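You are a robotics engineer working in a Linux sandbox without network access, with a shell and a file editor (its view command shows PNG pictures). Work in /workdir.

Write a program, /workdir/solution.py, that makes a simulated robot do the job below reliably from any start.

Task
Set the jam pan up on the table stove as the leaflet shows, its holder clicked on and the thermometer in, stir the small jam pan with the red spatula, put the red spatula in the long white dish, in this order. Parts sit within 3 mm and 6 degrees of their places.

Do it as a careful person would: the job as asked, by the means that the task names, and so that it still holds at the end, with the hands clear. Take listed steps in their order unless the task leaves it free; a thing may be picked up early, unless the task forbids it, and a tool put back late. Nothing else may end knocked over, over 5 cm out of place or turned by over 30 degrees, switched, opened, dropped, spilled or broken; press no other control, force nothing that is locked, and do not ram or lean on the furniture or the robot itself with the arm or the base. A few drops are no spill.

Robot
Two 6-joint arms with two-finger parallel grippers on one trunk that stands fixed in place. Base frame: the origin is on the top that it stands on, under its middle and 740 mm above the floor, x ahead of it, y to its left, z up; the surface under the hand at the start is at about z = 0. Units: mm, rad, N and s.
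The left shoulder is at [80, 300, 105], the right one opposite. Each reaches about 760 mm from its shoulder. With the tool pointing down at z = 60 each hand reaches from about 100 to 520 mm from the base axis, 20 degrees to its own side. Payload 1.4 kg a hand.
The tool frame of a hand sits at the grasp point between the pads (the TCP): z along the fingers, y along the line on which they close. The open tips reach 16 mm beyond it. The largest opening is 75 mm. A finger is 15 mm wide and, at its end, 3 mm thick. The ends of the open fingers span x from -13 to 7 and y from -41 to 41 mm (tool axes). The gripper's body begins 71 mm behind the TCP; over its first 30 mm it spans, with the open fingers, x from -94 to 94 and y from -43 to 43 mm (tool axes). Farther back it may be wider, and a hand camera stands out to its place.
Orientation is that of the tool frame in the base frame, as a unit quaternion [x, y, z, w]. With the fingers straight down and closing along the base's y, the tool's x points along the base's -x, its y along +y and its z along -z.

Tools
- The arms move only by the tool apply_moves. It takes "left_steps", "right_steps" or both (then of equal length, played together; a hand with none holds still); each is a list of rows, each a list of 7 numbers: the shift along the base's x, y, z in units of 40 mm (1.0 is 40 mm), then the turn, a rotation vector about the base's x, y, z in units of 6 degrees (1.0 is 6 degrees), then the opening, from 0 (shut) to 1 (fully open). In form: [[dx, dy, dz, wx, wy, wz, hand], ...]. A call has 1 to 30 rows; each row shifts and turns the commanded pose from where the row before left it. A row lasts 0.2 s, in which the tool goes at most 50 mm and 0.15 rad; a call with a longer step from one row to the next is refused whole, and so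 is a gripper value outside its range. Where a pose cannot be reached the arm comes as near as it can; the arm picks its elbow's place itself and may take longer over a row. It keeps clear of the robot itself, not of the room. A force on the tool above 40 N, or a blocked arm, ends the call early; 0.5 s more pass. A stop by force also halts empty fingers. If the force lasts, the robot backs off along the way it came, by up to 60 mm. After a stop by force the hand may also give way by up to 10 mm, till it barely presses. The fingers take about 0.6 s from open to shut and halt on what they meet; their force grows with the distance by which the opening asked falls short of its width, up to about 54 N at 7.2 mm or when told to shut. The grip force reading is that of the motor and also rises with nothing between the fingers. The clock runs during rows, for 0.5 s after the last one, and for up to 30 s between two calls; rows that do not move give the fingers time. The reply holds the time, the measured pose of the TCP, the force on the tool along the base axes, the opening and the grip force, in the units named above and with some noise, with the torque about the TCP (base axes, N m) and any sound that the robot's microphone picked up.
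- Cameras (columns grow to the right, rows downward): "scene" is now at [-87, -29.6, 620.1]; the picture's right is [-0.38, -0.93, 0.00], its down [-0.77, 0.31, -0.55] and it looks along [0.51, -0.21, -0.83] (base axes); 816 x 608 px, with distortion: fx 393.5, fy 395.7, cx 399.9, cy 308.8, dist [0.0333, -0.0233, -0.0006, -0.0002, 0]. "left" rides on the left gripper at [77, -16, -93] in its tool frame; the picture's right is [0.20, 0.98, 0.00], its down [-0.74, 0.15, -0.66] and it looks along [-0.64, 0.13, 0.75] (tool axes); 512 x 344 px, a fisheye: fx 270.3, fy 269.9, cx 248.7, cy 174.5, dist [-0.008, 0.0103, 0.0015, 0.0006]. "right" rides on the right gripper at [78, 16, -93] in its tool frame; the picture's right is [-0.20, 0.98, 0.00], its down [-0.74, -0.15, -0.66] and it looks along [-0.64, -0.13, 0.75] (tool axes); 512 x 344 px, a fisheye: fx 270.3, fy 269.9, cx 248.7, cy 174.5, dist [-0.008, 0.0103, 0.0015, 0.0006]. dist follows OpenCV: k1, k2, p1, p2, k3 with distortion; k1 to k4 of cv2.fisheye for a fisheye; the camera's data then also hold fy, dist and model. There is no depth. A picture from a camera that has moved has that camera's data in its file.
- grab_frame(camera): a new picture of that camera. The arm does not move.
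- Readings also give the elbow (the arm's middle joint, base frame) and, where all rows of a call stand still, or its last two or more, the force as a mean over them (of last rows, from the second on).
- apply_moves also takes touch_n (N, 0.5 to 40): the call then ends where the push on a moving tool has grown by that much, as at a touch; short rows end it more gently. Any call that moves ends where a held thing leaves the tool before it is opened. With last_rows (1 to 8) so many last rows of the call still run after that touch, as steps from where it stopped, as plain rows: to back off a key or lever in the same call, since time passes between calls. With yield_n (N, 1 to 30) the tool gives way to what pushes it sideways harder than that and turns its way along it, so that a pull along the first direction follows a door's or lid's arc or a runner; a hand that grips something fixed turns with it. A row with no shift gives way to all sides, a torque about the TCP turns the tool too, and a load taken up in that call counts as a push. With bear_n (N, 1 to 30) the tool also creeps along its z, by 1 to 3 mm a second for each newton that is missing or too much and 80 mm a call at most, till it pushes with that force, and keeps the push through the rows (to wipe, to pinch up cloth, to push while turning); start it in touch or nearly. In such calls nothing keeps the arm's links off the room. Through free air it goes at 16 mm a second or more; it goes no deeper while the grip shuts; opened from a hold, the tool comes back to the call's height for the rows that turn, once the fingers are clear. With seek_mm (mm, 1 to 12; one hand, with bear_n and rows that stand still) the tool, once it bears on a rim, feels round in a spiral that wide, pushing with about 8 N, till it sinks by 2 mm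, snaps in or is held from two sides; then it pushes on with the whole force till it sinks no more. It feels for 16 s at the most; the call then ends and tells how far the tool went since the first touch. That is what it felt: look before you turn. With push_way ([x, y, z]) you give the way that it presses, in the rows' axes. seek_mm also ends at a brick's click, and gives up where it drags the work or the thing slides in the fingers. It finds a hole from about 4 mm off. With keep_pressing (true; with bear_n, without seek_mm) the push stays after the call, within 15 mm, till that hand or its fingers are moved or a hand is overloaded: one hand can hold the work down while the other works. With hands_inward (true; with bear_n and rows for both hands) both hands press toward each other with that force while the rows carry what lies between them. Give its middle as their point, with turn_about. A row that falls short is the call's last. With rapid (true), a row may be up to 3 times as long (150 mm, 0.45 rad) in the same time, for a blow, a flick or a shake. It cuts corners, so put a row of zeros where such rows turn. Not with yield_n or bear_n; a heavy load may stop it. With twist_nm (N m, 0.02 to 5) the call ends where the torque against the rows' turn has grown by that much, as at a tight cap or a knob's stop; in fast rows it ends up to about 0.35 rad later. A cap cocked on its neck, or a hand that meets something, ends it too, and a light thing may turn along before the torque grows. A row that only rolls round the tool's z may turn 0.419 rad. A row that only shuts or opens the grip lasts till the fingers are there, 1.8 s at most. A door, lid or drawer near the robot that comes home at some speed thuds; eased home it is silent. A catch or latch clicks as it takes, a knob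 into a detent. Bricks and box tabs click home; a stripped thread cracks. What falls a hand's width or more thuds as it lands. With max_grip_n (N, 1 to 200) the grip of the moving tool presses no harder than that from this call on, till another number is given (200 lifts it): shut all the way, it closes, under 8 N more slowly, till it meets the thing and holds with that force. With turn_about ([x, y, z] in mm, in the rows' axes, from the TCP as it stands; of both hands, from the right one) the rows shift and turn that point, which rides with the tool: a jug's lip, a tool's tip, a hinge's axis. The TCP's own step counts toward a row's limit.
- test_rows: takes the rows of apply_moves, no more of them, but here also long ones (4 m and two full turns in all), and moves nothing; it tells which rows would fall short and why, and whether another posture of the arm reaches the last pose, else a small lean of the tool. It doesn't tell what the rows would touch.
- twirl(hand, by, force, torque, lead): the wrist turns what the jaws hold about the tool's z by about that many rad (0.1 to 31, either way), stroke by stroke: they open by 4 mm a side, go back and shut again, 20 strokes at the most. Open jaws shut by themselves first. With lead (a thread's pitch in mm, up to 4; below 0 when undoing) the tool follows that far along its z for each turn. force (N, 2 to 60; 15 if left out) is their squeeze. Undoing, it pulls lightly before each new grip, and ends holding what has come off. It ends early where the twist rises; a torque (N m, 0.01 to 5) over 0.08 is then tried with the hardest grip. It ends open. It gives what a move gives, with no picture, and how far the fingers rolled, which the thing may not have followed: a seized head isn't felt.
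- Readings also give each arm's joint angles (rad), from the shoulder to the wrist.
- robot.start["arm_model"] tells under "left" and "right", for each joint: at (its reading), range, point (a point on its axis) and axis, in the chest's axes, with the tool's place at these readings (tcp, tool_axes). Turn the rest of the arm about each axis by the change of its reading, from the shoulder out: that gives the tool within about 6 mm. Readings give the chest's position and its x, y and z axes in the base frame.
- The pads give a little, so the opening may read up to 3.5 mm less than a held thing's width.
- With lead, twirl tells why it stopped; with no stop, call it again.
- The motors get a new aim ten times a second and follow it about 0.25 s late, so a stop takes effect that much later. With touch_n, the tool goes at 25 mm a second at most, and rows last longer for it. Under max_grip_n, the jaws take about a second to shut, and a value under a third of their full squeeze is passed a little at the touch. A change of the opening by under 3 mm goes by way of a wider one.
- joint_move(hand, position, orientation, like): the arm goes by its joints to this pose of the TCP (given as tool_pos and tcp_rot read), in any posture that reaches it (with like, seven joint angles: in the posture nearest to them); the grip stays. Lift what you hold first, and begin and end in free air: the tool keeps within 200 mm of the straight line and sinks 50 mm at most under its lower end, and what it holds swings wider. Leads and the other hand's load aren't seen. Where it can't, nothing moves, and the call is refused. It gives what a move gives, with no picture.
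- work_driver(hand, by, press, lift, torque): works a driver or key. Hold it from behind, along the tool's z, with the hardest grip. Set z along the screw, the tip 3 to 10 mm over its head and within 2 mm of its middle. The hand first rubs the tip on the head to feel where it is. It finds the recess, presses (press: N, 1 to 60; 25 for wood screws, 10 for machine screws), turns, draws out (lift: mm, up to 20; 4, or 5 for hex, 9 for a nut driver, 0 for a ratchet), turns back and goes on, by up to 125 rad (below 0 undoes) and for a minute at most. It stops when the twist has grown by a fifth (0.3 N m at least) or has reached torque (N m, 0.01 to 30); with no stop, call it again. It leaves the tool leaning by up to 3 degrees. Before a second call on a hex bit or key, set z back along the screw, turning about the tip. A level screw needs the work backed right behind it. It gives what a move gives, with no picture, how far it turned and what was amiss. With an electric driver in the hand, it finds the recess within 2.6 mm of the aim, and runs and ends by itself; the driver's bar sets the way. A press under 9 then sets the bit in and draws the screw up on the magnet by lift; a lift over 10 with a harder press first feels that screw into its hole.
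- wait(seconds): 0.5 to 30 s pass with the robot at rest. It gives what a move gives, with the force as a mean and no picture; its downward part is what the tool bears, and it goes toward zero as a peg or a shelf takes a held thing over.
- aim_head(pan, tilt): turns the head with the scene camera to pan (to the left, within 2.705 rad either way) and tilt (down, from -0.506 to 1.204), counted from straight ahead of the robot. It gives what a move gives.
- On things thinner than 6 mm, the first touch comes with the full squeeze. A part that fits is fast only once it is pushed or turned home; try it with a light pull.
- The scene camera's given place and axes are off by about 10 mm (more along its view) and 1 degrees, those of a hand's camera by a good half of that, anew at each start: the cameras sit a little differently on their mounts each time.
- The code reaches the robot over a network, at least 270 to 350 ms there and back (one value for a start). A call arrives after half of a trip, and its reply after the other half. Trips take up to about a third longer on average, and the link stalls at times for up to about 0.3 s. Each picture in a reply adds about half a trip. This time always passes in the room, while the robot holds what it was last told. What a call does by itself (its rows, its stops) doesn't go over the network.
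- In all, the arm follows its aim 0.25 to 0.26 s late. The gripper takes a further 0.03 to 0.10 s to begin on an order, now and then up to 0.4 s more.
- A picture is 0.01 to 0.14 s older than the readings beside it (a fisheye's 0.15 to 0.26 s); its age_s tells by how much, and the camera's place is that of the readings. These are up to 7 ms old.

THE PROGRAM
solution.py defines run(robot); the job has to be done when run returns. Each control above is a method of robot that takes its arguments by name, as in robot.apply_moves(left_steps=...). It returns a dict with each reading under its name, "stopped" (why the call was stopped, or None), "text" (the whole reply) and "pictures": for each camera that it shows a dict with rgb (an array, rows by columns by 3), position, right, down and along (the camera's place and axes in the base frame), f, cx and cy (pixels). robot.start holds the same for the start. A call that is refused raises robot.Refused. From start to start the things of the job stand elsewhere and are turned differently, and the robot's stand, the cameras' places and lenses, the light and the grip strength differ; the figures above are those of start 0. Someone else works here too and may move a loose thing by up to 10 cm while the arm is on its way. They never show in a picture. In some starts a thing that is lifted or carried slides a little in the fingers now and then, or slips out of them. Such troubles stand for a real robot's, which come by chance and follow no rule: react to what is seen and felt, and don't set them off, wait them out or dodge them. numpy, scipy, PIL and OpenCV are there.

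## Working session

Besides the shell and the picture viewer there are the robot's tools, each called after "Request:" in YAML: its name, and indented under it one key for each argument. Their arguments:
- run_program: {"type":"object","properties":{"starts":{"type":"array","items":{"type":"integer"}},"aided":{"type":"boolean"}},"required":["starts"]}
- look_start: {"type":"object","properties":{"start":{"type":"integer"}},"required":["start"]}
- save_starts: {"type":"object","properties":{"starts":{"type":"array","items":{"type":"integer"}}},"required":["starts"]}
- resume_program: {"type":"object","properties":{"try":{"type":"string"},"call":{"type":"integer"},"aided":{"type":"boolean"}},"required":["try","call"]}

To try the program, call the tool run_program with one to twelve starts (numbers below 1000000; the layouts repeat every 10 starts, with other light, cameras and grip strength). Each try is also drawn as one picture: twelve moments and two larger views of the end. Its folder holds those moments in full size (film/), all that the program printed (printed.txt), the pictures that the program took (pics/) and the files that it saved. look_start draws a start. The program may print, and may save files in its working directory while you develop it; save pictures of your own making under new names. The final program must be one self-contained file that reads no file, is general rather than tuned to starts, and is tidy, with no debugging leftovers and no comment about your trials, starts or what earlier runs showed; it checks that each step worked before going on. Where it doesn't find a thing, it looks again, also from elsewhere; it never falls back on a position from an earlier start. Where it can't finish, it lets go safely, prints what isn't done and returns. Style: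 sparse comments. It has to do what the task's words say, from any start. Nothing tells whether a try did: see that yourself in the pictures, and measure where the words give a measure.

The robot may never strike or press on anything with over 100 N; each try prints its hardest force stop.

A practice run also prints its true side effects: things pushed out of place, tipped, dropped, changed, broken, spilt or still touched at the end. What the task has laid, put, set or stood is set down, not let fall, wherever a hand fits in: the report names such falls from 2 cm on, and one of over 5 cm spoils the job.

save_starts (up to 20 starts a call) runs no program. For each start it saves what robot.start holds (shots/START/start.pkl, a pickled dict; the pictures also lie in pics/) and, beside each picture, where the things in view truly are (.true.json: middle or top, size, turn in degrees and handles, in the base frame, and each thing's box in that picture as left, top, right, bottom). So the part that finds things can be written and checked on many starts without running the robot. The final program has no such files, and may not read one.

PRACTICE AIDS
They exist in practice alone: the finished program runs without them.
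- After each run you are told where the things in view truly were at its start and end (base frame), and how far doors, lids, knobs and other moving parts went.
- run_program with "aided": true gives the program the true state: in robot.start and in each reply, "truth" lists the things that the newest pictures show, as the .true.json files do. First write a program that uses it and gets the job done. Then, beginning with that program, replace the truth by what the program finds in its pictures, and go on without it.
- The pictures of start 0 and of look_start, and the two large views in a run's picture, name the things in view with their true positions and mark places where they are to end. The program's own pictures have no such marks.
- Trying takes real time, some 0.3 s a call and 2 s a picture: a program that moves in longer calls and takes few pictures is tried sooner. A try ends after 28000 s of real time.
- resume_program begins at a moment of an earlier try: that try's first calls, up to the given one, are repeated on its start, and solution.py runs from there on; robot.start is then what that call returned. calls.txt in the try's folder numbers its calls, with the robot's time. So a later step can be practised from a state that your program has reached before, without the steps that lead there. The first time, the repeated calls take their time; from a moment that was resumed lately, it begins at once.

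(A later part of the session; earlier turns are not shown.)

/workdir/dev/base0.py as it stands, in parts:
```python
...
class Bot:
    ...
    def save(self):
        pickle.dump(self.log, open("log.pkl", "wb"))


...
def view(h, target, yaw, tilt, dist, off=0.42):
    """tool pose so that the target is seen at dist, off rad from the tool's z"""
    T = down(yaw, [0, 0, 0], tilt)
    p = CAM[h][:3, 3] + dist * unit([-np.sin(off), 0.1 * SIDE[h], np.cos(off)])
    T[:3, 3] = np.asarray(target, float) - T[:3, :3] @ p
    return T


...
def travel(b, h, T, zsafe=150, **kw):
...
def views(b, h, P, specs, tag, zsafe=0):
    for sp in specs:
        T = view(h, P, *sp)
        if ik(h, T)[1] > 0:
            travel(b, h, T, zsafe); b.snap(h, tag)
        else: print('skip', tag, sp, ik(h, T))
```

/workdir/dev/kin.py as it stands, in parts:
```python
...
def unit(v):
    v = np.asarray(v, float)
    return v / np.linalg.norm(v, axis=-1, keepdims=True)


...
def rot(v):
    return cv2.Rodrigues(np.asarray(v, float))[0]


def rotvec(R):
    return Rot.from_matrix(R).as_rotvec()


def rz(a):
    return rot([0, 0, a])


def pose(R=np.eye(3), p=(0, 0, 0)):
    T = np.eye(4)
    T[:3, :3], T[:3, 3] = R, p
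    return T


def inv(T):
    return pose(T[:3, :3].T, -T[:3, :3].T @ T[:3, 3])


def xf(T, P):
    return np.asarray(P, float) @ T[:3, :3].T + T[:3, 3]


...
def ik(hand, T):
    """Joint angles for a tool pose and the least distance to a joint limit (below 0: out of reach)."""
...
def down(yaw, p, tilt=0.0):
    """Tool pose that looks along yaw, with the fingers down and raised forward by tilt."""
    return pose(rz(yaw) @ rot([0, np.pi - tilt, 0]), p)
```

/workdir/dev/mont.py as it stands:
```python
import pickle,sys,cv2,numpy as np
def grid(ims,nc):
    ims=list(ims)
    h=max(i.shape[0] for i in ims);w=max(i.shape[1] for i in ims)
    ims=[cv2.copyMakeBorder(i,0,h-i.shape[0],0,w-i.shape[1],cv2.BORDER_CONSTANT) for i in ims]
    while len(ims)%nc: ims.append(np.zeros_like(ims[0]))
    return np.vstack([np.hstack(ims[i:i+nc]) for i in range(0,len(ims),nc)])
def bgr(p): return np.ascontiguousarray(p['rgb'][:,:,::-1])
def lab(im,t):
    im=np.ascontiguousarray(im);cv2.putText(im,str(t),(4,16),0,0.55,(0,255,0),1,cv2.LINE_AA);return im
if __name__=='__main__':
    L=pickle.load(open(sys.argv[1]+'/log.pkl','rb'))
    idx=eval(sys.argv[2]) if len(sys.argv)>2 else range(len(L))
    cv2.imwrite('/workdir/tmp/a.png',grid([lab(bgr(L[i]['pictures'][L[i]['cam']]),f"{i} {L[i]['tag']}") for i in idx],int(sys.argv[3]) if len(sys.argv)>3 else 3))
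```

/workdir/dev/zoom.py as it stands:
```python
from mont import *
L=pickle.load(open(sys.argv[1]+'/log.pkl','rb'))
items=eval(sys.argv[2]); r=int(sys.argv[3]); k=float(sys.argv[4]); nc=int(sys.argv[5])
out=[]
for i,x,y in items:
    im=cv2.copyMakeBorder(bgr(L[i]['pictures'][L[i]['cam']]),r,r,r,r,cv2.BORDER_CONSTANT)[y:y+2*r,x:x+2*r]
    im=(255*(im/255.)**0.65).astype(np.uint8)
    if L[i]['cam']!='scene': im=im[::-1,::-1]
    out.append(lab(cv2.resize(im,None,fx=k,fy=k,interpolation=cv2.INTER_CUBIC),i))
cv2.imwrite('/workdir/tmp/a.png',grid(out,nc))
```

Request:
run_program:
  starts: [1]
  aided: true

```text
start 1: the program ran to its end; ended at 92 s after 49 calls; force stops 0; side effects: none; picture: runs/003_start1/film.png
truly, at the start (base frame, mm): table stove middle [273.0, 44.0, 36.0], turned 166.0 degrees; brass burner crown middle [347.0, -210.0, 18.0], turned -17.0 degrees; small burner lid middle [442.0, -206.0, 20.0], turned -177.0 degrees; pan support middle [257.0, 362.0, 32.0], turned 128.0 degrees; small jam pan middle [481.0, 385.0, 48.0], turned -90.0 degrees; sugar thermometer middle [362.0, -390.0, 28.0], turned -87.0 degrees; thermometer holder middle [239.0, -215.0, 40.0], turned -87.0 degrees; red spatula middle [351.0, -305.0, 28.0], turned -87.0 degrees; stove dish top [595.0, -330.0, 4.0], turned -90.0 degrees; tool board middle [360.0, -290.0, 20.0], turned -87.0 degrees; pan board middle [390.0, 360.0, 5.0], turned -90.0 degrees; long white dish middle [595.0, -330.0, 8.0], turned -90.0 degrees; checked tea towel middle [330.0, -528.0, 26.0], its own corners [[342.0, -460.0, 1.0], [235.0, -494.0, 1.0], [270.0, -588.0, 1.0], [355.0, -480.0, 38.0]], 21% lying open; blue t-shirt middle [354.0, 610.0, 32.0], its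 own corners (two of the hem, then the upper outer ends) [[350.0, 689.0, 1.0], [358.0, 617.0, 1.0], [256.0, 561.0, 1.0], [431.0, 665.0, 1.0]], the middle of its top edge [332.0, 526.0, 5.0], 20% lying open; table stove leaflet middle [670.0, 45.0, 133.0], turned -90.0 degrees; green jar cloth middle [628.0, 615.0, 15.0], its own corners [[594.0, 658.0, 3.0], [609.0, 524.0, 35.0], [683.0, 519.0, 10.0], [699.0, 663.0, 1.0]], 39% lying open
truly, at the end (base frame, mm): table stove middle [273.0, 44.0, 36.0], turned 166.0 degrees; brass burner crown middle [347.0, -210.0, 18.0], turned -17.0 degrees; small burner lid middle [442.0, -206.0, 20.0], turned -177.0 degrees; pan support middle [257.0, 362.0, 32.0], turned 128.0 degrees; small jam pan middle [481.0, 385.0, 48.0], turned -90.0 degrees; sugar thermometer middle [362.0, -390.0, 28.0], turned -87.0 degrees; thermometer holder middle [239.0, -215.0, 40.0], turned -87.0 degrees; red spatula middle [351.0, -305.0, 28.0], turned -87.0 degrees; stove dish top [595.0, -330.0, 4.0], turned -90.0 degrees; checked tea towel middle [330.0, -528.0, 26.0], its own corners [[342.0, -460.0, 1.0], [235.0, -494.0, 1.0], [270.0, -588.0, 1.0], [355.0, -480.0, 38.0]], 21% lying open; tool board middle [360.0, -290.0, 20.0], turned -87.0 degrees; pan board middle [390.0, 360.0, 5.0], turned -90.0 degrees; long white dish middle [595.0, -330.0, 8.0], turned -90.0 degrees; blue t-shirt middle [354.0, 610.0, 32.0], its own corners (two of the hem, then the upper outer ends) [[350.0, 689.0, 1.0], [358.0, 617.0, 1.0], [256.0, 561.0, 1.0], [431.0, 665.0, 1.0]], the middle of its top edge [332.0, 526.0, 5.0], 20% lying open; table stove leaflet middle [670.0, 45.0, 133.0], turned -90.0 degrees
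F [-0.2, -3.4, -2.4] op 75.1 
skip supp (-1.5, 0.8, 200, 0.4) (array([-0.866,  0.232,  1.827,  1.717,  1.045, -2.543]), np.float64(-0.48359199151763166))
left t 44.4 cmd [350. 290. 220.] err [ -7.    2.2 -11.8] [ 0.1  2.9 -0.7] dq [-0.7  0.4  1.4  1.  -0.8 -1.2] F [-0.3, 1.5, -1.6] op 75.1 
skip stove (0.5, 0, 220, 0.4) (array([0.987, 0.944, 0.24 , 1.957, 1.571, 0.487]), np.float64(-0.42140411273044664))
right t 47.4 cmd [258.4  36.  108.1] err [-5.4 -6.3 -2.7] [-0.8  1.3  0.8] dq [-0.1 -0.6  1.   0.9 -1.1 -0.6] F [-2.0, -4.8, -1.9] op 75.1 
right t 50.5 cmd [263.7  19.9 103.8] err [-0.2  0.  -3.6] [-1.3  0.5 -1. ] dq [ 0.3  1.  -0.9  1.   1.1  0.9] F [2.6, 4.7, 1.3] op 75.1 
skip stove (1.0, -0.1, 160, 0.4) (array([1.013, 1.099, 0.24 , 1.902, 1.569, 0.013]), np.float64(-0.36609111269863925))
right t 54.0 cmd [ 350. -290.  200.] err [-1.6  1.6 -3.2] [ 0.1 -0.4  0.7] dq [ 0.2 -0.9  1.6 -1.2 -0.4 -0.5] F [-2.2, 0.2, -3.8] op 75.1 
right t 56.5 cmd [ 367.7 -211.1   57.8] err [-1.2 -3.4  0.1] [-0.7 -0.8  0.6] dq [-0.  -0.9  1.2 -0.8  0.9 -0.5] F [-4.8, -1.4, -0.7] op 75.1 
right t 60.8 cmd [ 327.4 -211.1   52.9] err [-1.2 -0.1 -0.9] [-0.   1.3  0.5] dq [-0.3  0.7 -0.8  1.4 -0.9 -0.3] F [3.1, 1.7, 0.9] op 75.1 
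right t 62.9 cmd [ 409.6 -206.1   53.4] err [-9.8 -2.2 -5. ] [-0.5  1.3 -0.6] dq [ 0.5 -0.7  1.1  1.4  0.8  0.8] F [-4.2, -0.2, -1.1] op 75.1 
right t 67.5 cmd [ 454.8 -207.1   61.2] err [-2.  -1.   2.5] [-0.6 -1.  -0.1] dq [ 0.2 -1.7  2.2 -1.3  0.8  0.4] F [-7.0, -0.4, -2.6] op 75.1 
right t 70.0 cmd [ 428.5 -390.1   78.2] err [-2.  -1.9 -8.8] [-0.5  1.3 -0.9] dq [-0.1  0.8  1.  -0.7  0.8  0.8] F [1.3, -1.1, -1.6] op 75.1 
right t 73.7 cmd [ 420.5 -398.4   78.2] err [-1.6 -0.3 -6.5] [-0.1  1.5  1.5] dq [ 0.3  1.3 -0.5  0.6  0.6 -1.1] F [5.3, -2.1, 0.4] op 75.1 
right t 76.6 cmd [ 418.1 -364.2   71.8] err [-1.5  2.7 -6.9] [1.5 1.8 0.6] dq [-0.3  1.  -0.2  0.2 -1.5 -1.1] F [5.1, -0.3, 0.4] op 75.1 
right t 79.0 cmd [ 298.1 -364.2   71.8] err [ 3.5  1.1 -1.6] [ 1.  -0.   0.3] dq [-0.5  0.6 -0.4 -0.8 -1.  -0.9] F [3.5, -0.8, 1.1] op 75.1 
right t 82.3 cmd [ 300.5 -398.4   78.2] err [-3.4 -0.6 -2.4] [-1.1  0.3 -0.5] dq [ 0.2 -0.8  1.1 -0.7  1.1  0.7] F [-2.9, 2.8, -1.1] op 75.1 
right t 87.9 cmd [ 308.5 -390.1   78.2] err [-3.4 -2.4 -0.5] [-0.6 -0.1 -1. ] dq [-0.5 -0.7  1.  -0.5  0.5  0.5] F [-2.7, -0.6, -0.8] op 75.1 
right t 91.4 cmd [ 256.  -388.1   79.9] err [-0.9 -1.9  1.5] [-0.2  1.1 -0.4] dq [ 0.3  0.7 -1.   0.9  1.2  0.2] F [1.4, -0.5, 2.7] op 75.1
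```

```bash
cd /workdir; grep skip runs/003_start1/printed.txt | cut -c1-120; python3 -c "
import sys;sys.path.insert(0,'dev')
from mont import *
L=pickle.load(open('runs/003_start1/log.pkl','rb'))
print([(i,l['tag']) for i,l in enumerate(L)])
cv2.imwrite('tmp/a.png',grid([lab(bgr(l['pictures'][l['cam']])[::-1,::-1],i) for i,l in enumerate(L[:12])],3))
"
```

```text
skip leaf (0.2, 0.5, 150, 0.5) (array([0.433, 1.168, 0.24 , 1.245, 1.682, 0.206]), np.float64(-0.19165666714085206))
skip leaf (0.2, 0.5, 150, 0.5) (array([0.479, 1.107, 0.24 , 1.311, 1.703, 0.246]), np.float64(-1.1409120054369009))
skip leaf (0.2, 0.5, 150, 0.5) (array([0.296, 1.014, 0.24 , 1.389, 1.617, 0.084]), np.float64(-1.6290663906861709))
skip leaf (0.2, 0.5, 150, 0.5) (array([0.44 , 1.041, 0.24 , 1.372, 1.685, 0.212]), np.float64(-1.9454766638676984))
skip leaf (-0.2, 0.5, 150, 0.5) (array([ 0.169,  1.059,  0.24 ,  1.343,  1.556, -0.027]), np.float64(-0.5876699315531857
skip leaf (-0.2, 0.5, 150, 0.5) (array([0.341, 1.08 , 0.24 , 1.326, 1.638, 0.124]), np.float64(-0.812573360901115))
skip leaf (-0.2, 0.5, 150, 0.5) (array([0.311, 1.017, 0.24 , 1.387, 1.624, 0.097]), np.float64(-1.6549393297832886))
skip pan (0, 0.1, 200, 0.45) (array([-0.186,  0.832,  0.436,  1.776,  1.552, -0.185]), np.float64(-0.2396667569444335))
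skip pan (-1.3, 0.3, 190, 0.45) (array([-0.279,  0.719,  0.686,  1.739,  1.271, -1.579]), np.float64(-0.2026743363039487
skip seat (-1.3, 0.5, 150, 0.5) (array([-0.274,  1.085,  0.24 ,  1.819,  1.071, -1.575]), np.float64(-0.3820822331045065
skip seat (0, 0.25, 150, 0.5) (array([-0.171,  1.061,  0.24 ,  1.594,  1.529, -0.166]), np.float64(-0.2441414689203907))
skip supp (-1.5, 0.8, 200, 0.4) (array([-0.866,  0.232,  1.827,  1.717,  1.045, -2.543]), np.float64(-0.4835919915176316
skip stove (0.5, 0, 220, 0.4) (array([0.987, 0.944, 0.24 , 1.957, 1.571, 0.487]), np.float64(-0.42140411273044664))
skip stove (1.0, -0.1, 160, 0.4) (array([1.013, 1.099, 0.24 , 1.902, 1.569, 0.013]), np.float64(-0.36609111269863925))
[(0, 'leaf'), (1, 'pan'), (2, 'seat'), (3, 'seat'), (4, 'seat'), (5, 'supp'), (6, 'supp'), (7, 'supp'), (8, 'stove'), (9, 'stove'), (10, 'crown'), (11, 'crown'), (12, 'lid'), (13, 'lid'), (14, 'thermo'), (15, 'thermo'), (16, 'thermo'), (17, 'thermo'), (18, 'thermo'), (19, 'thermo'), (20, 'thermo')]
```

View /workdir/tmp/a.png

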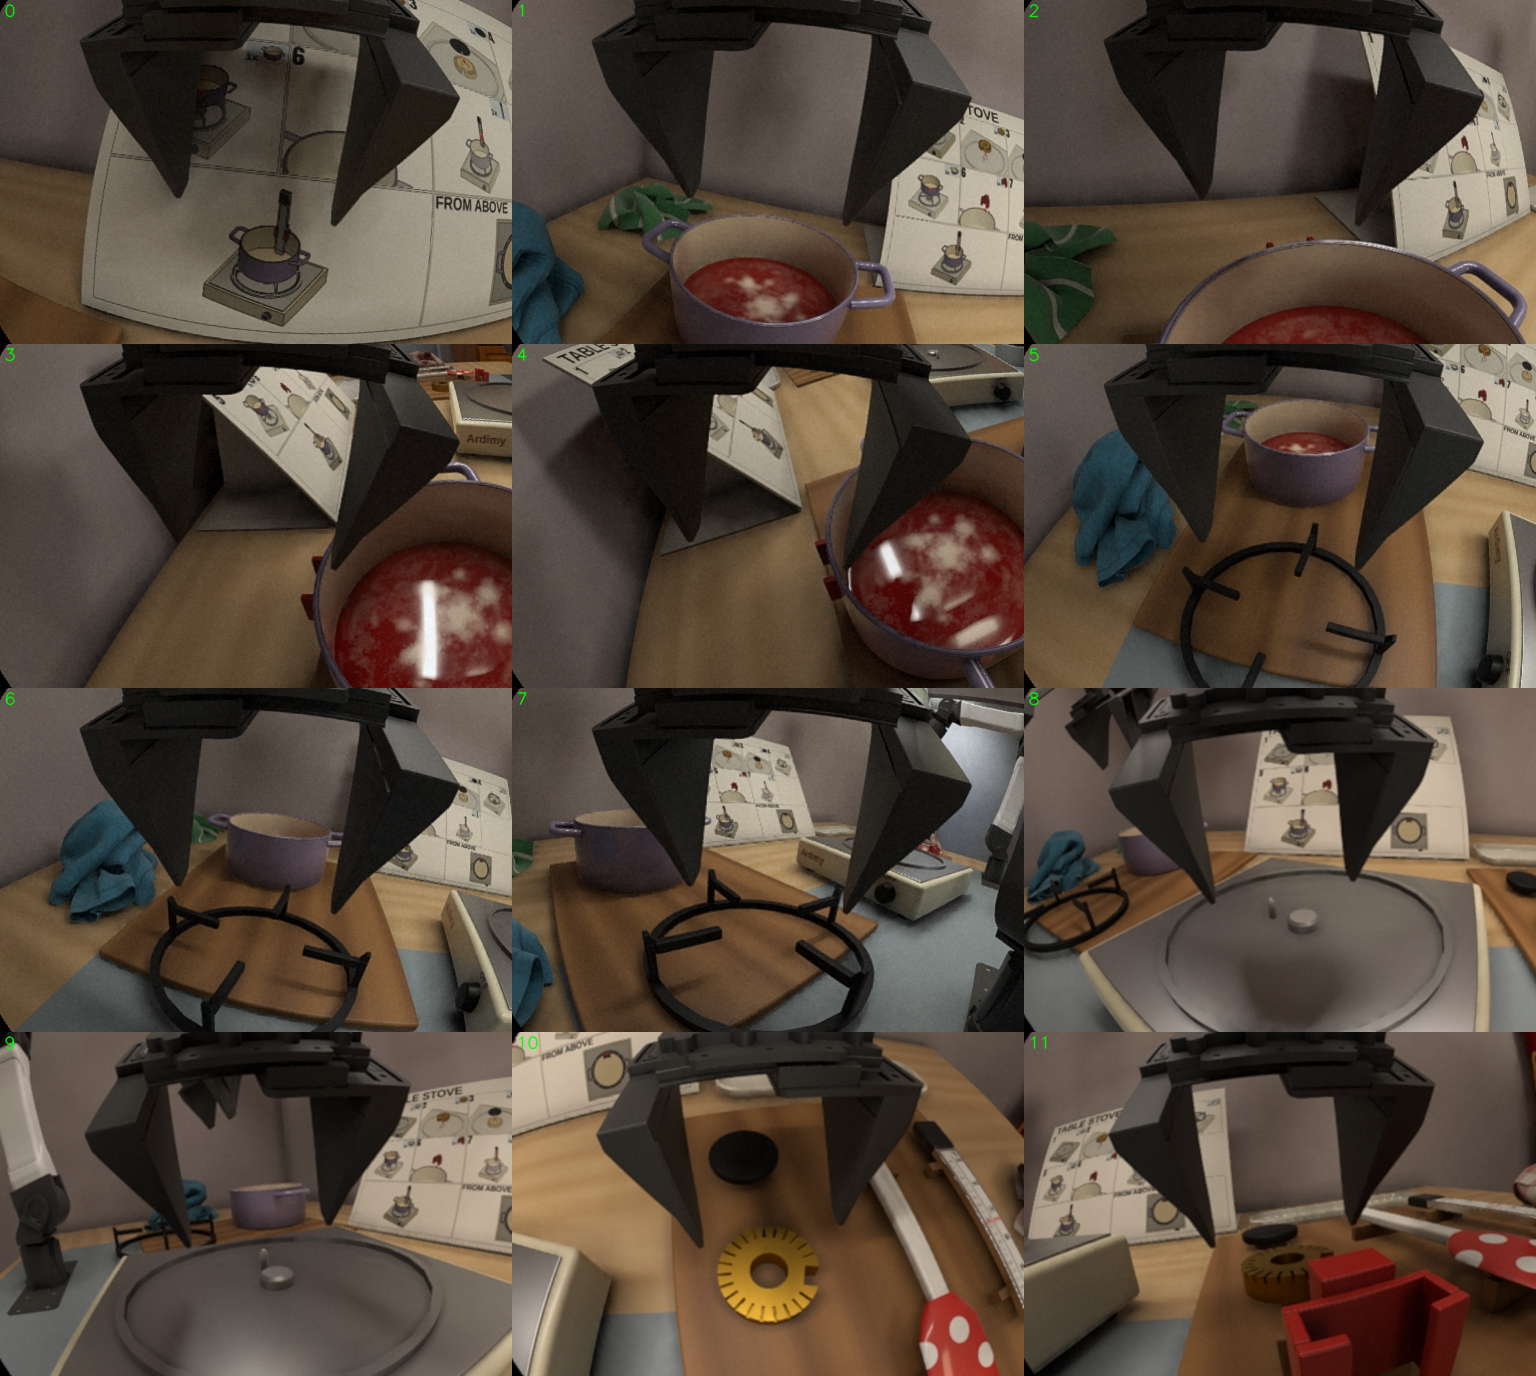

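```bash
cd /workdir && python3 -c "
import sys;sys.path.insert(0,'dev')
from mont import *
L=pickle.load(open('runs/003_start1/log.pkl','rb'))
cv2.imwrite('tmp/a.png',grid([lab(bgr(L[i]['pictures'][L[i]['cam']])[::-1,::-1][110:],i) for i in range(12,21)],3))
"
```

```text
(no output)
```

View /workdir/tmp/a.png

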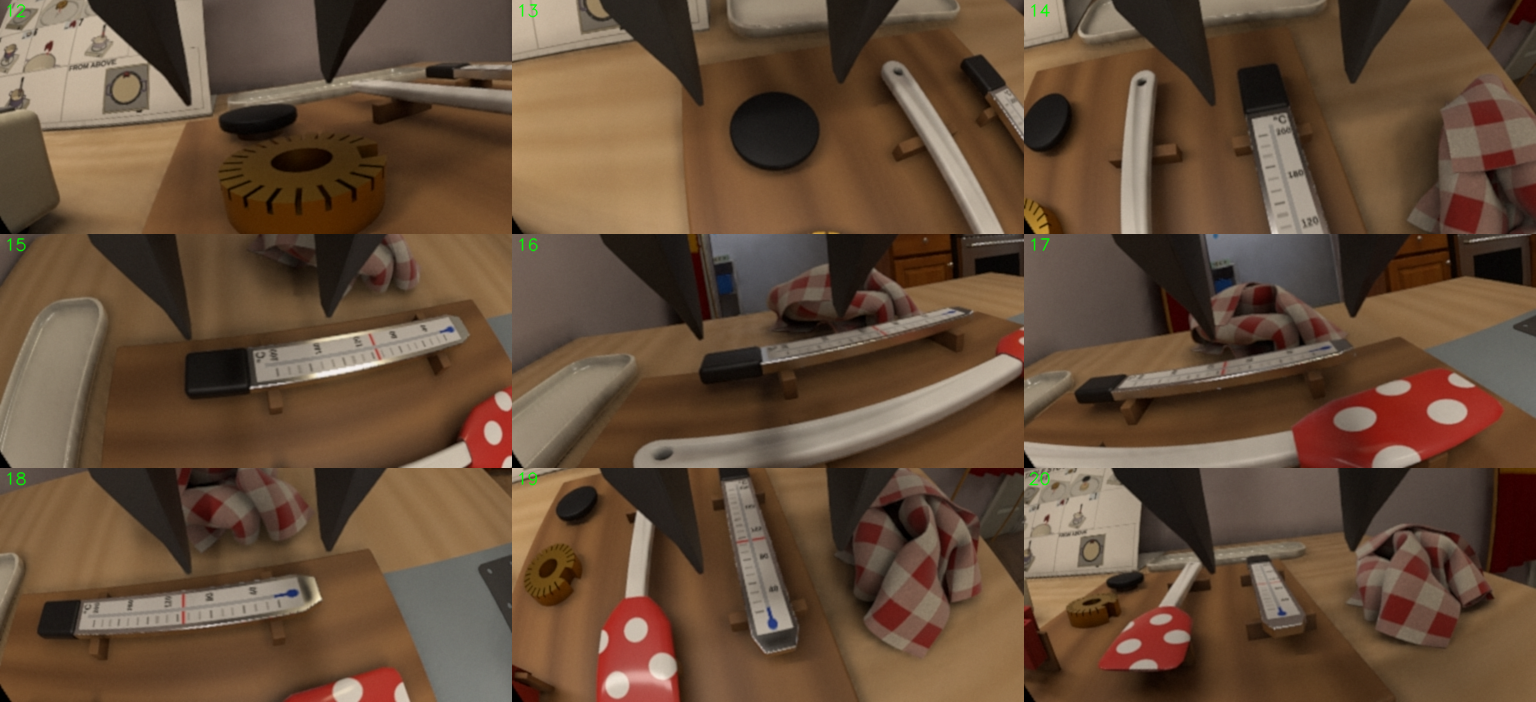

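```bash
cd /workdir/dev && cat > cam.py <<'EOF'


class Shot:
    """One picture with its lens; T is the camera's pose in the base frame."""

    def __init__(self, pic, T=None):
        self.rgb = np.ascontiguousarray(pic["rgb"], np.uint8)
        self.f = np.array([pic["f"], pic.get("fy", pic["f"])], float)
        self.c = np.array([pic["cx"], pic["cy"]], float)
        self.k = np.r_[np.asarray(pic.get("dist", []), float), np.zeros(5)][:5]
        self.fisheye = pic.get("model") == "fisheye"
        axes = np.array([pic["right"], pic["down"], pic["along"]], float).T
        self.T = pose(Rot.from_matrix(axes).as_matrix(), pic["position"]) if T is None else T

    def lens(self, X):
        k = self.k
        if self.fisheye:
            r = np.hypot(X[..., 0], X[..., 1]) + 1e-9
            t = np.arctan2(r, X[..., 2])
            s = np.minimum(t, 1.3) ** 2
            u = X[..., :2] * (t * (1 + s * (k[0] + s * (k[1] + s * (k[2] + s * k[3])))) / r)[..., None]
        else:
            z = np.maximum(X[..., 2], 1e-3)
            x, y = X[..., 0] / z, X[..., 1] / z
            s = np.minimum(x * x + y * y, 2.5)
            g = 1 + s * (k[0] + s * (k[1] + s * k[4]))
            u = np.stack([x * g + 2 * k[2] * x * y + k[3] * (s + 2 * x * x),
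                          y * g + 2 * k[3] * x * y + k[2] * (s + 2 * y * y)], -1)
        return u * self.f + self.c

    def unlens(self, uv):
        u = (np.asarray(uv, float) - self.c) / self.f
        v = u.copy()
        for _ in range(9):
            if self.fisheye:
                t = np.linalg.norm(v, axis=-1, keepdims=True) + 1e-12
                X = np.concatenate([v * np.sin(t) / t, np.cos(t)], -1)
            else:
                X = np.concatenate([v, np.ones_like(v[..., :1])], -1)
            v = v + u - (self.lens(X) - self.c) / self.f
        return unit(X)

    def project(self, P):
        return self.lens(xf(inv(self.T), P))

    def on_plane(self, uv, z):
        d = self.unlens(uv) @ self.T[:3, :3].T
        return self.T[:3, 3] + d * (z - self.T[2, 3]) / np.minimum(d[..., 2:], -1e-3)
EOF
cat > util.py <<'EOF'
import pickle,sys,json,glob
exec(open('/workdir/dev/kin.py').read());exec(open('/workdir/dev/cam.py').read())
from mont import grid,bgr,lab
from scipy.optimize import least_squares
np.set_printoptions(precision=2,suppress=True,linewidth=170)
def corners(t):
    s=np.array(t['size'])/2
    C=np.array([[a,b,c] for a in(-1,1) for b in (-1,1) for c in (-1,1)])*s
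    c=np.array(t['centre'],float); c[2]=np.mean(t['foot_top_z'])
    return C@(rz(np.radians(t['yaw']))@rot([-np.radians(t['tilt']),0,0])).T+c
def delta(x): return pose(rot(np.radians(x[3:6])),x[:3])
def six(T): return np.r_[T[:3,3],np.degrees(rotvec(T[:3,:3]))]
EOF
cat > t.py <<'EOF'
from util import *
for st,c in [(0,'scene'),(0,'right'),(1,'right')]:
    s=pickle.load(open(f'/workdir/shots/{st}/start.pkl','rb'))
    sh=Shot(s['pictures'][c])
    th=[t for t in json.load(open(f'/workdir/shots/{st}/pics/000_{c}.true.json'))['things'] if 'box' in t and 'tilt' in t]
    def res(x):
        o=[]
        for t in th:
            uv=sh.lens(xf(inv(sh.T@delta(x)),corners(t)))
            o.append(np.r_[uv.min(0),uv.max(0)]-t['box'])
        return np.array(o)
    r=least_squares(lambda x:res(x).ravel(),np.zeros(6),loss='cauchy')
    print(st,c,r.x)
    for t,a,b in zip(th,res(np.zeros(6)),res(r.x)): print('  ',t['name'],t['box'],a,b)
L=pickle.load(open('/workdir/runs/003_start1/log.pkl','rb'))
print(L[10]['truth'][:2])
EOF
python3 t.py
cat > e2.py <<'EOF'

def run(robot):
    np.set_printoptions(precision=3,suppress=True,linewidth=160)
    b = Bot(robot)
    try:
        travel(b,'right', down(0, [400, -290, 220], 0.7))
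        cell = lambda y, f: [573 + 193 * f, -227 + y, 265 * f]
        for y, f in [(-105, 0.17), (105, 0.17), (150, .44), (50, .44), (-50, 0.44), (-150, 0.73), (-50, .73), (50, .73)]:
            for tilt in np.arange(0.5, 1.4, 0.1):
                sp = (np.arctan2(y + 73, 600), tilt, 150, 0.4)
                if ik('right', view('right', cell(y, f), *sp))[1] > 0: break
            views(b, 'right', cell(y, f), [sp], 'leaf')
    finally:
        b.save()
    print('\n'*30)
EOF
cat kin.py base0.py e2.py > ../solution.py
```

```text
0 scene [25.99 19.71  7.36  0.65 -1.54 -0.47]
   table stove [339, 200, 523, 355] [-0.3  -4.65  2.62  6.5 ] [ -3.15 -10.56   0.72   0.03]
   brass burner crown [519, 213, 551, 240] [-3.94  5.76 -0.66  6.03] [-3.23  0.47  0.24  0.79]
   small burner lid [496, 186, 522, 206] [-6.27  2.99  3.68 11.14] [-5.41 -2.07  4.86  6.06]
   pan support [220, 321, 344, 439] [-14.16 -14.35  24.77  18.84] [-21.53 -22.46  19.28  10.32]
   small jam pan [153, 212, 288, 306] [ 7.82 -6.65 23.49 21.15] [  7.11 -13.13  20.42  12.68]
   sugar thermometer [569, 164, 600, 193] [-3.38  5.45 42.27 44.29] [-0.4   0.4  46.34 39.17]
   thermometer holder [561, 244, 585, 270] [-7.5   4.03 -1.05  5.51] [-7.16 -1.88 -0.28  0.09]
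   red spatula [536, 171, 596, 235] [-9.54  4.22 27.71 26.26] [-7.7  -0.78 30.55 21.  ]
   tool board [465, 154, 599, 298] [-0.1  -5.61 76.86  4.97] [  0.78 -10.52  81.92  -0.09]
   pan board [168, 220, 363, 428] [10.89  5.53  5.25 -1.03] [ 10.68   0.01  -0.14 -10.91]
0 right [-4.9   3.5  -5.91 -0.89 -0.36 -0.57]
   table stove [400, 40, 556, 258] [-3.02 38.36 30.02 27.08] [-1.41 37.81 29.96 21.33]
   brass burner crown [285, 206, 336, 246] [-4.55  4.55  0.58  4.73] [-0.33 -2.8   4.16 -2.41]
   small burner lid [295, 253, 332, 277] [-2.7  -0.28 -0.97  7.66] [ 0.83 -7.05  1.91  0.54]
   small jam pan [524, 186, 559, 261] [-16.7  -19.54  52.74   2.81] [-16.48 -19.52  52.74   0.39]
   sugar thermometer [190, 258, 210, 288] [-65.38 -52.55   1.19   7.52] [-58.21 -61.03   5.1   -0.3 ]
   thermometer holder [282, 146, 330, 199] [-6.33  7.22 -6.33  8.18] [ 0.15  0.6  -1.46 -0.18]
   red spatula [182, 165, 260, 286] [-12.49   6.    11.09   8.77] [-4.39 -2.   14.32  1.18]
   tool board [92, 97, 361, 285] [-14.8    5.16   2.92  27.89] [-6.57  0.51  7.43 20.34]
   pan board [490, 156, 559, 242] [ -0.39 -67.64  63.99   1.28] [ -0.02 -67.88  65.18  -1.58]
1 right [ -8.77  15.68 -12.17   0.56   1.14  -0.97]
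   table stove [393, -113, 548, 74] [  48.64 -103.96   83.92   25.47] [ 42.09 -86.64  73.11  24.17]
   brass burner crown [303, -36, 395, 51] [-1.   -1.81 -4.53  1.82] [ 2.98  0.52 -7.11 -2.58]
   small burner lid [323, 81, 384, 137] [-1.22 -0.08  3.62 15.26] [-0.07 -5.64  0.07  4.27]
   sugar thermometer [28, -70, 202, 168] [ 22.01  25.32 -17.    14.63] [ 44.56  17.34 -10.55  -0.23]
   thermometer holder [299, -133, 363, -105] [-15.09 -38.94   2.51  -9.16] [ -3.42 -21.58   5.3   -0.31]
   red spatula [77, -135, 268, 160] [45.76 -7.18 21.31 17.3 ] [70.69  0.15 23.4   3.52]
   tool board [-33, -112, 476, 186] [ 32.68 -82.42 -60.97  46.11] [ 58.01 -65.92 -66.17  32.44]
   pan board [545, 126, 558, 152] [   8.98 -179.84   87.99    1.53] [  -0.32 -172.85   79.43    0.22]
   long white dish [195, 179, 336, 243] [-58.33   6.62  32.31  22.27] [-55.56  -2.01  29.17  12.14]
   table stove leaflet [347, 136, 558, 407] [14.1  15.38 89.69 12.13] [10.05 14.59 80.56  0.04]
[{'name': 'table stove', 'centre': [273.0, 44.0, 36.0], 'size': [240.0, 252.0, 71.0], 'yaw': 166.0, 'tilt': 0, 'foot_top_z': [0.0, 71.0]}, {'name': 'brass burner crown', 'centre': [347.0, -210.0, 18.0], 'size': [58.0, 55.0, 16.0], 'yaw': -17.0, 'tilt': 0, 'foot_top_z': [10.0, 26.0]}]
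```

Request:
run_program:
  starts: [9]
  aided: true

```text
start 9: the program ran to its end; ended at 23 s after 17 calls; force stops 0; side effects: tee is still touched; picture: runs/004_start9/film.png
truly, at the start (base frame, mm): table stove middle [376.0, -256.0, 36.0], turned -97.0 degrees; brass burner crown middle [365.0, -495.0, 18.0], turned -20.0 degrees; small burner lid middle [460.0, -495.0, 20.0], turned 180.0 degrees; pan support middle [241.0, 77.0, 32.0], turned -157.0 degrees; small jam pan middle [468.0, 75.0, 48.0], turned -91.0 degrees; sugar thermometer middle [373.0, -675.0, 28.0], turned -90.0 degrees; thermometer holder middle [257.0, -495.0, 40.0], turned -90.0 degrees; red spatula middle [365.0, -590.0, 28.0], turned -90.0 degrees; stove dish top [595.0, -630.0, 4.0], turned -90.0 degrees; blue t-shirt middle [353.0, 310.0, 32.0], its own corners (two of the hem, then the upper outer ends) [[350.0, 389.0, 1.0], [358.0, 317.0, 1.0], [256.0, 261.0, 1.0], [431.0, 365.0, 1.0]], the middle of its top edge [332.0, 226.0, 5.0], 20% lying open; green jar cloth middle [628.0, 315.0, 15.0], its own corners [[594.0, 358.0, 3.0], [609.0, 224.0, 35.0], [683.0, 219.0, 10.0], [699.0, 363.0, 1.0]], 39% lying open; pan board middle [376.0, 51.0, 5.0], turned -91.0 degrees; table stove leaflet middle [670.0, -227.0, 133.0], turned -89.0 degrees; tool board middle [375.0, -575.0, 20.0], turned -90.0 degrees; long white dish middle [595.0, -630.0, 8.0], turned -90.0 degrees
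truly, at the end (base frame, mm): table stove middle [321.0, -237.0, 36.0], turned -97.0 degrees; brass burner crown middle [365.0, -495.0, 18.0], turned -20.0 degrees; small burner lid middle [460.0, -495.0, 20.0], turned 180.0 degrees; pan support middle [241.0, 77.0, 32.0], turned -157.0 degrees; small jam pan middle [468.0, 75.0, 48.0], turned -91.0 degrees; sugar thermometer middle [373.0, -675.0, 28.0], turned -90.0 degrees; thermometer holder middle [257.0, -495.0, 40.0], turned -90.0 degrees; red spatula middle [365.0, -590.0, 28.0], turned -90.0 degrees; stove dish top [595.0, -630.0, 4.0], turned -90.0 degrees; blue t-shirt middle [353.0, 310.0, 32.0], its own corners (two of the hem, then the upper outer ends) [[350.0, 389.0, 1.0], [358.0, 317.0, 1.0], [256.0, 261.0, 1.0], [431.0, 365.0, 1.0]], the middle of its top edge [332.0, 226.0, 5.0], 20% lying open; table stove leaflet middle [694.0, -202.0, 133.0], turned -90.0 degrees; green jar cloth middle [628.0, 315.0, 15.0], its own corners [[594.0, 358.0, 3.0], [609.0, 224.0, 35.0], [683.0, 219.0, 10.0], [699.0, 363.0, 1.0]], 39% lying open; pan board middle [376.0, 51.0, 5.0], turned -91.0 degrees
right t 2.3 cmd [ 400. -290.  220.] err [-0.6 -1.1 -1.9] [0.1 1.2 0.3] dq [-0.4  0.8 -0.8  1.2 -0.6 -0.4] F [3.4, -0.4, 3.7] op 75.0 
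right t 5.6 cmd [ 601.7 -332.9   93.3] err [-0.9  0.7  4. ] [-0.1 -0.9 -0.3] dq [ 0.1 -1.7  2.5 -1.7  0.3  0.3] F [-9.8, 0.5, -3.3] op 75.0 
right t 8.4 cmd [ 597.6 -125.5   92.6] err [-6.3  1.5  4.4] [-0.3  0.1  0.5] dq [ 0.5 -1.6  1.8  0.   0.2 -0.2] F [-8.6, -3.1, -1.9] op 75.0 
right t 10.7 cmd [637.2 -85.8 159.5] err [-17.7 -13.1 -38.1] [-2.9  7.5 -1.8] dq [-0.4  1.1  2.   4.9  1.1  0.9] F [-5.2, -2.5, -1.1] op 75.0 
right t 12.9 cmd [ 640.4 -181.7  161.5] err [ 2.5  4.9 -4.5] [ 0.9 -0.4  0.5] dq [ 0.2 -0.2  1.6 -2.1 -0.7  0.3] F [-1.2, 0.4, -1.4] op 75.0 
right t 15.1 cmd [ 639.9 -278.8  161.5] err [ -2.    1.  -12.9] [0.2 1.8 0.3] dq [ 0.   0.8  0.8  0.2 -0.3 -0. ] F [9.5, 0.1, 2.8] op 75.0 
right t 17.4 cmd [ 683.4 -374.2  231. ] err [-5.9  2.3 -6.4] [-0.1  1.7  0.4] dq [ 0.2 -0.8  1.6  0.7 -0.  -0.4] F [-4.4, 0.6, -2.7] op 75.0 
right t 19.6 cmd [ 683.4 -279.2  231. ] err [  0.1  -9.9 -10.3] [-0.4  1.7 -1.6] dq [-0.6  1.  -0.7  1.3  1.   0.2] F [6.0, -1.0, 2.7] op 75.0 
right t 21.8 cmd [ 684.2 -184.2  231. ] err [-1.7  3.3 11.9] [ 0.7 -1.8 -0.1] dq [ 0.4 -1.8  1.8 -1.9  0.3  0.5] F [-7.9, -1.2, -3.0] op 75.0
```

```bash
cd /workdir && python3 dev/zoom.py runs/004_start9 "[(0,260,100),(1,250,100),(2,270,110),(3,250,100),(4,270,120),(5,260,110),(6,290,120),(7,290,100)]" 95 2 4; python3 -c "
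import cv2
im=cv2.imread('runs/004_start9/film.png');print(im.shape);cv2.imwrite('tmp/b.png',cv2.resize(im,None,fx=.6,fy=.6,interpolation=cv2.INTER_AREA))"
```

```text
(1000, 1280, 3)
```

View /workdir/tmp/a.png

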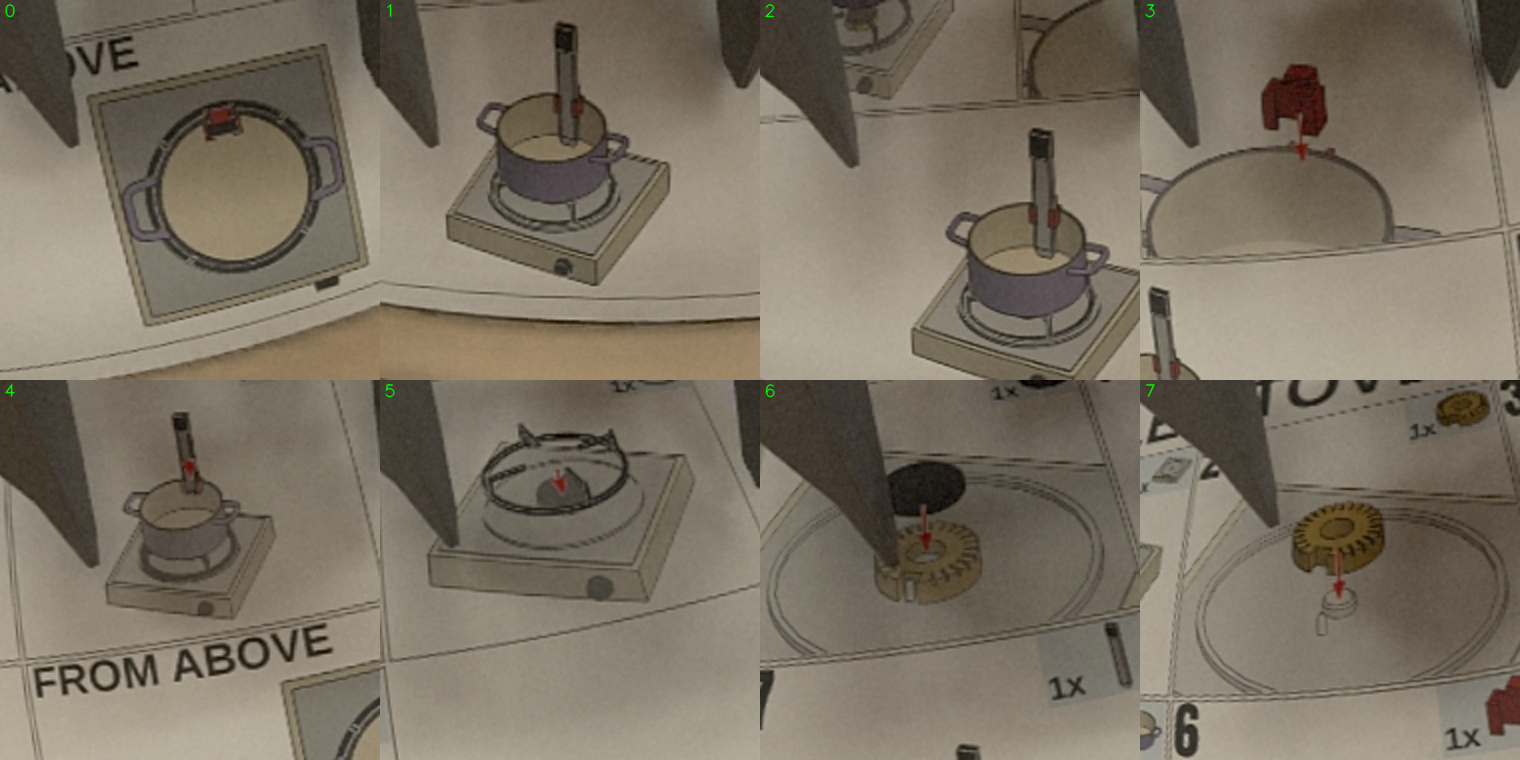

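View /workdir/tmp/b.png

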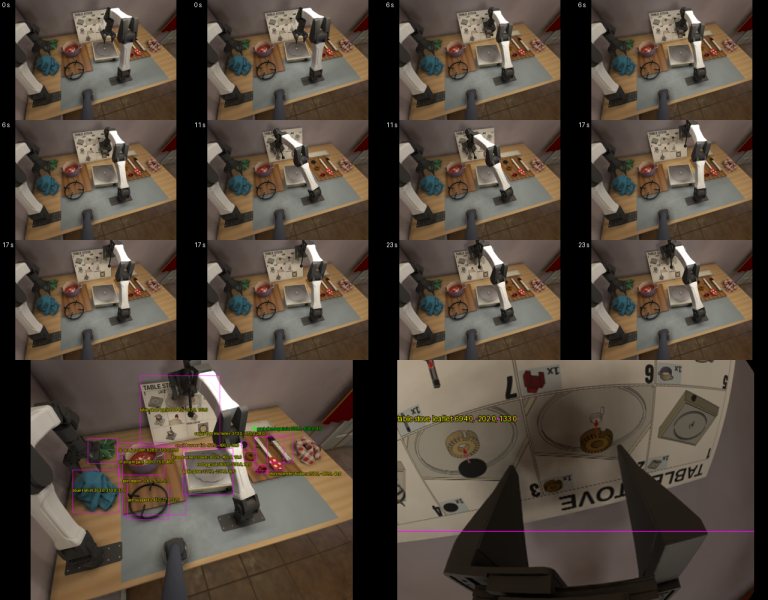

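```bash
cd /workdir/dev
cat > mesh.py <<'EOF'


class Mesh:
    """Triangles with the edges that a camera can see on them."""

    def __init__(self, pieces):
        tris, ends, normals, paints = [], [], [], []
        for V, F, paint in pieces:
            V, where = np.unique(np.round(V, 4), axis=0, return_inverse=True)
            F = where.ravel()[F]
            N = np.cross(V[F[:, 1]] - V[F[:, 0]], V[F[:, 2]] - V[F[:, 0]])
            keep = np.linalg.norm(N, axis=1) > 1e-6
            F, N = F[keep], N[keep]
            if np.sum(N * V[F[:, 0]]) < 0:
                F, N = F[:, ::-1], -N
            E = np.sort(np.concatenate([F[:, [0, 1]], F[:, [1, 2]], F[:, [2, 0]]]), axis=1)
            order = np.lexsort(E.T)
            E, N = E[order], unit(np.tile(N, (3, 1)))[order]
            i = np.flatnonzero((E[1:] == E[:-1]).all(1) & (np.sum(N[1:] * N[:-1], 1) < 0.9999))
            tris.append(V[F])
            ends.append(V[E[i]])
            normals.append(np.stack([N[i], N[i + 1]], 1))
            paints += [paint] * len(i)
        self.tris, self.ends, self.normals = np.concatenate(tris), np.concatenate(ends), np.concatenate(normals)
        self.paints = np.array(paints)
        self.sharp = np.sum(self.normals[:, 0] * self.normals[:, 1], 1) < 0.6
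        self.corners = np.unique(self.tris.reshape(-1, 3), axis=0)

    def edge_points(self, eye, spacing):
        """Points, directions, outward normals (zero on creases) and paints of the edges that face the eye."""
        a, b = self.ends[:, 0], self.ends[:, 1]
        front = np.einsum("ijk,ik->ij", self.normals, eye - a) > 0
        rim = front[:, 0] != front[:, 1]
        i = np.flatnonzero(rim | (self.sharp & front.all(1)))
        seen = np.linalg.norm(unit(a[i] - eye) - unit(b[i] - eye), axis=1) / spacing
        total = np.r_[0, np.cumsum(seen)]
        at = np.arange(0.5, total[-1])
        k = np.searchsorted(total, at) - 1
        part, i = (at - total[k]) / seen[k], i[k]
        return a[i] + part[:, None] * (b[i] - a[i]), unit(b[i] - a[i]), self.normals[i].sum(1) * rim[i, None], self.paints[i]


def hidden(P, tris, slack=0.6):
    """Which points lie behind a triangle; both are given in the camera's frame."""
    a, b, c = tris[:, 0], tris[:, 1], tris[:, 2]
    volume = np.sum(a * np.cross(b, c), 1)
    k = volume < -1e-3
    out = np.zeros(len(P), bool)
    if not k.any() or not len(P):
        return out
    rays = unit(tris[k].reshape(-1, 3))
    axis = unit(rays.min(0) + rays.max(0))
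    widest = (rays @ axis).min()
    near = unit(P) @ axis >= (widest if widest > 0 else -1)
    Q = (P[near] - slack * unit(P[near])).astype(np.float32)
    u, v, w = (Q @ (np.cross(m[k], n[k]) / volume[k, None]).T.astype(np.float32) for m, n in ((b, c), (c, a), (a, b)))
    out[near] = ((u >= 0) & (v >= 0) & (w >= 0) & (u + v + w > 1)).any(1)
    return out


def loft(sections, paint, closed=False):
    S = np.asarray(sections, float)
    n, m = S.shape[:2]
    i, j = np.meshgrid(np.arange(n if closed else n - 1), np.arange(m), indexing="ij")
    a, b, c, d = (((i + di) % n * m + (j + dj) % m).ravel() for di, dj in ((0, 0), (0, 1), (1, 1), (1, 0)))
    F = [np.c_[a, b, c], np.c_[a, c, d]]
    if not closed:
        k = np.arange(1, m - 1)
        F += [np.c_[0 * k, k + 1, k], np.c_[0 * k, k, k + 1] + (n - 1) * m]
    return S.reshape(-1, 3), np.concatenate(F), paint


def lathe(profile, paint, n=48):
    turns = np.arange(n) * 2 * np.pi / n
    return loft([[(r * np.cos(a), r * np.sin(a), z) for r, z in profile] for a in turns], paint, True)


def slab(x0, x1, y0, y1, z):
    return [(x0, y0, z), (x1, y0, z), (x1, y1, z), (x0, y1, z)]


def box(x0, x1, y0, y1, z0, z1, paint):
    return loft([slab(x0, x1, y0, y1, z) for z in (z0, z1)], paint)


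def rounded(hx, hy, r, z, n=4):
    return [((hx - r) * sx + r * np.cos(a), (hy - r) * sy + r * np.sin(a), z)
            for k, (sx, sy) in enumerate(((1, 1), (-1, 1), (-1, -1), (1, -1)))
            for a in (k + np.linspace(0, 1, n)) * np.pi / 2]


def placed(piece, T):
    return xf(T, piece[0]), piece[1], piece[2]
EOF
cd /workdir; python3 -c "
import sys;sys.path.insert(0,'dev')
from mont import *
L=pickle.load(open('runs/003_start1/log.pkl','rb'))
def cr(i,x0,y0,x1,y1,k,g=.6):
    im=bgr(L[i]['pictures'][L[i]['cam']])[::-1,::-1][y0:y1,x0:x1]
    im=(255*(im/255.)**g).astype(np.uint8)
    return lab(cv2.resize(im,None,fx=k,fy=k,interpolation=cv2.INTER_CUBIC),i)
cv2.imwrite('tmp/a.png',grid([cr(7,120,174,370,344,3),cr(6,130,174,380,344,3),cr(9,215,195,340,280,6),cr(10,190,180,365,299,4.28)],2))
"
```

```text
(no output)
```

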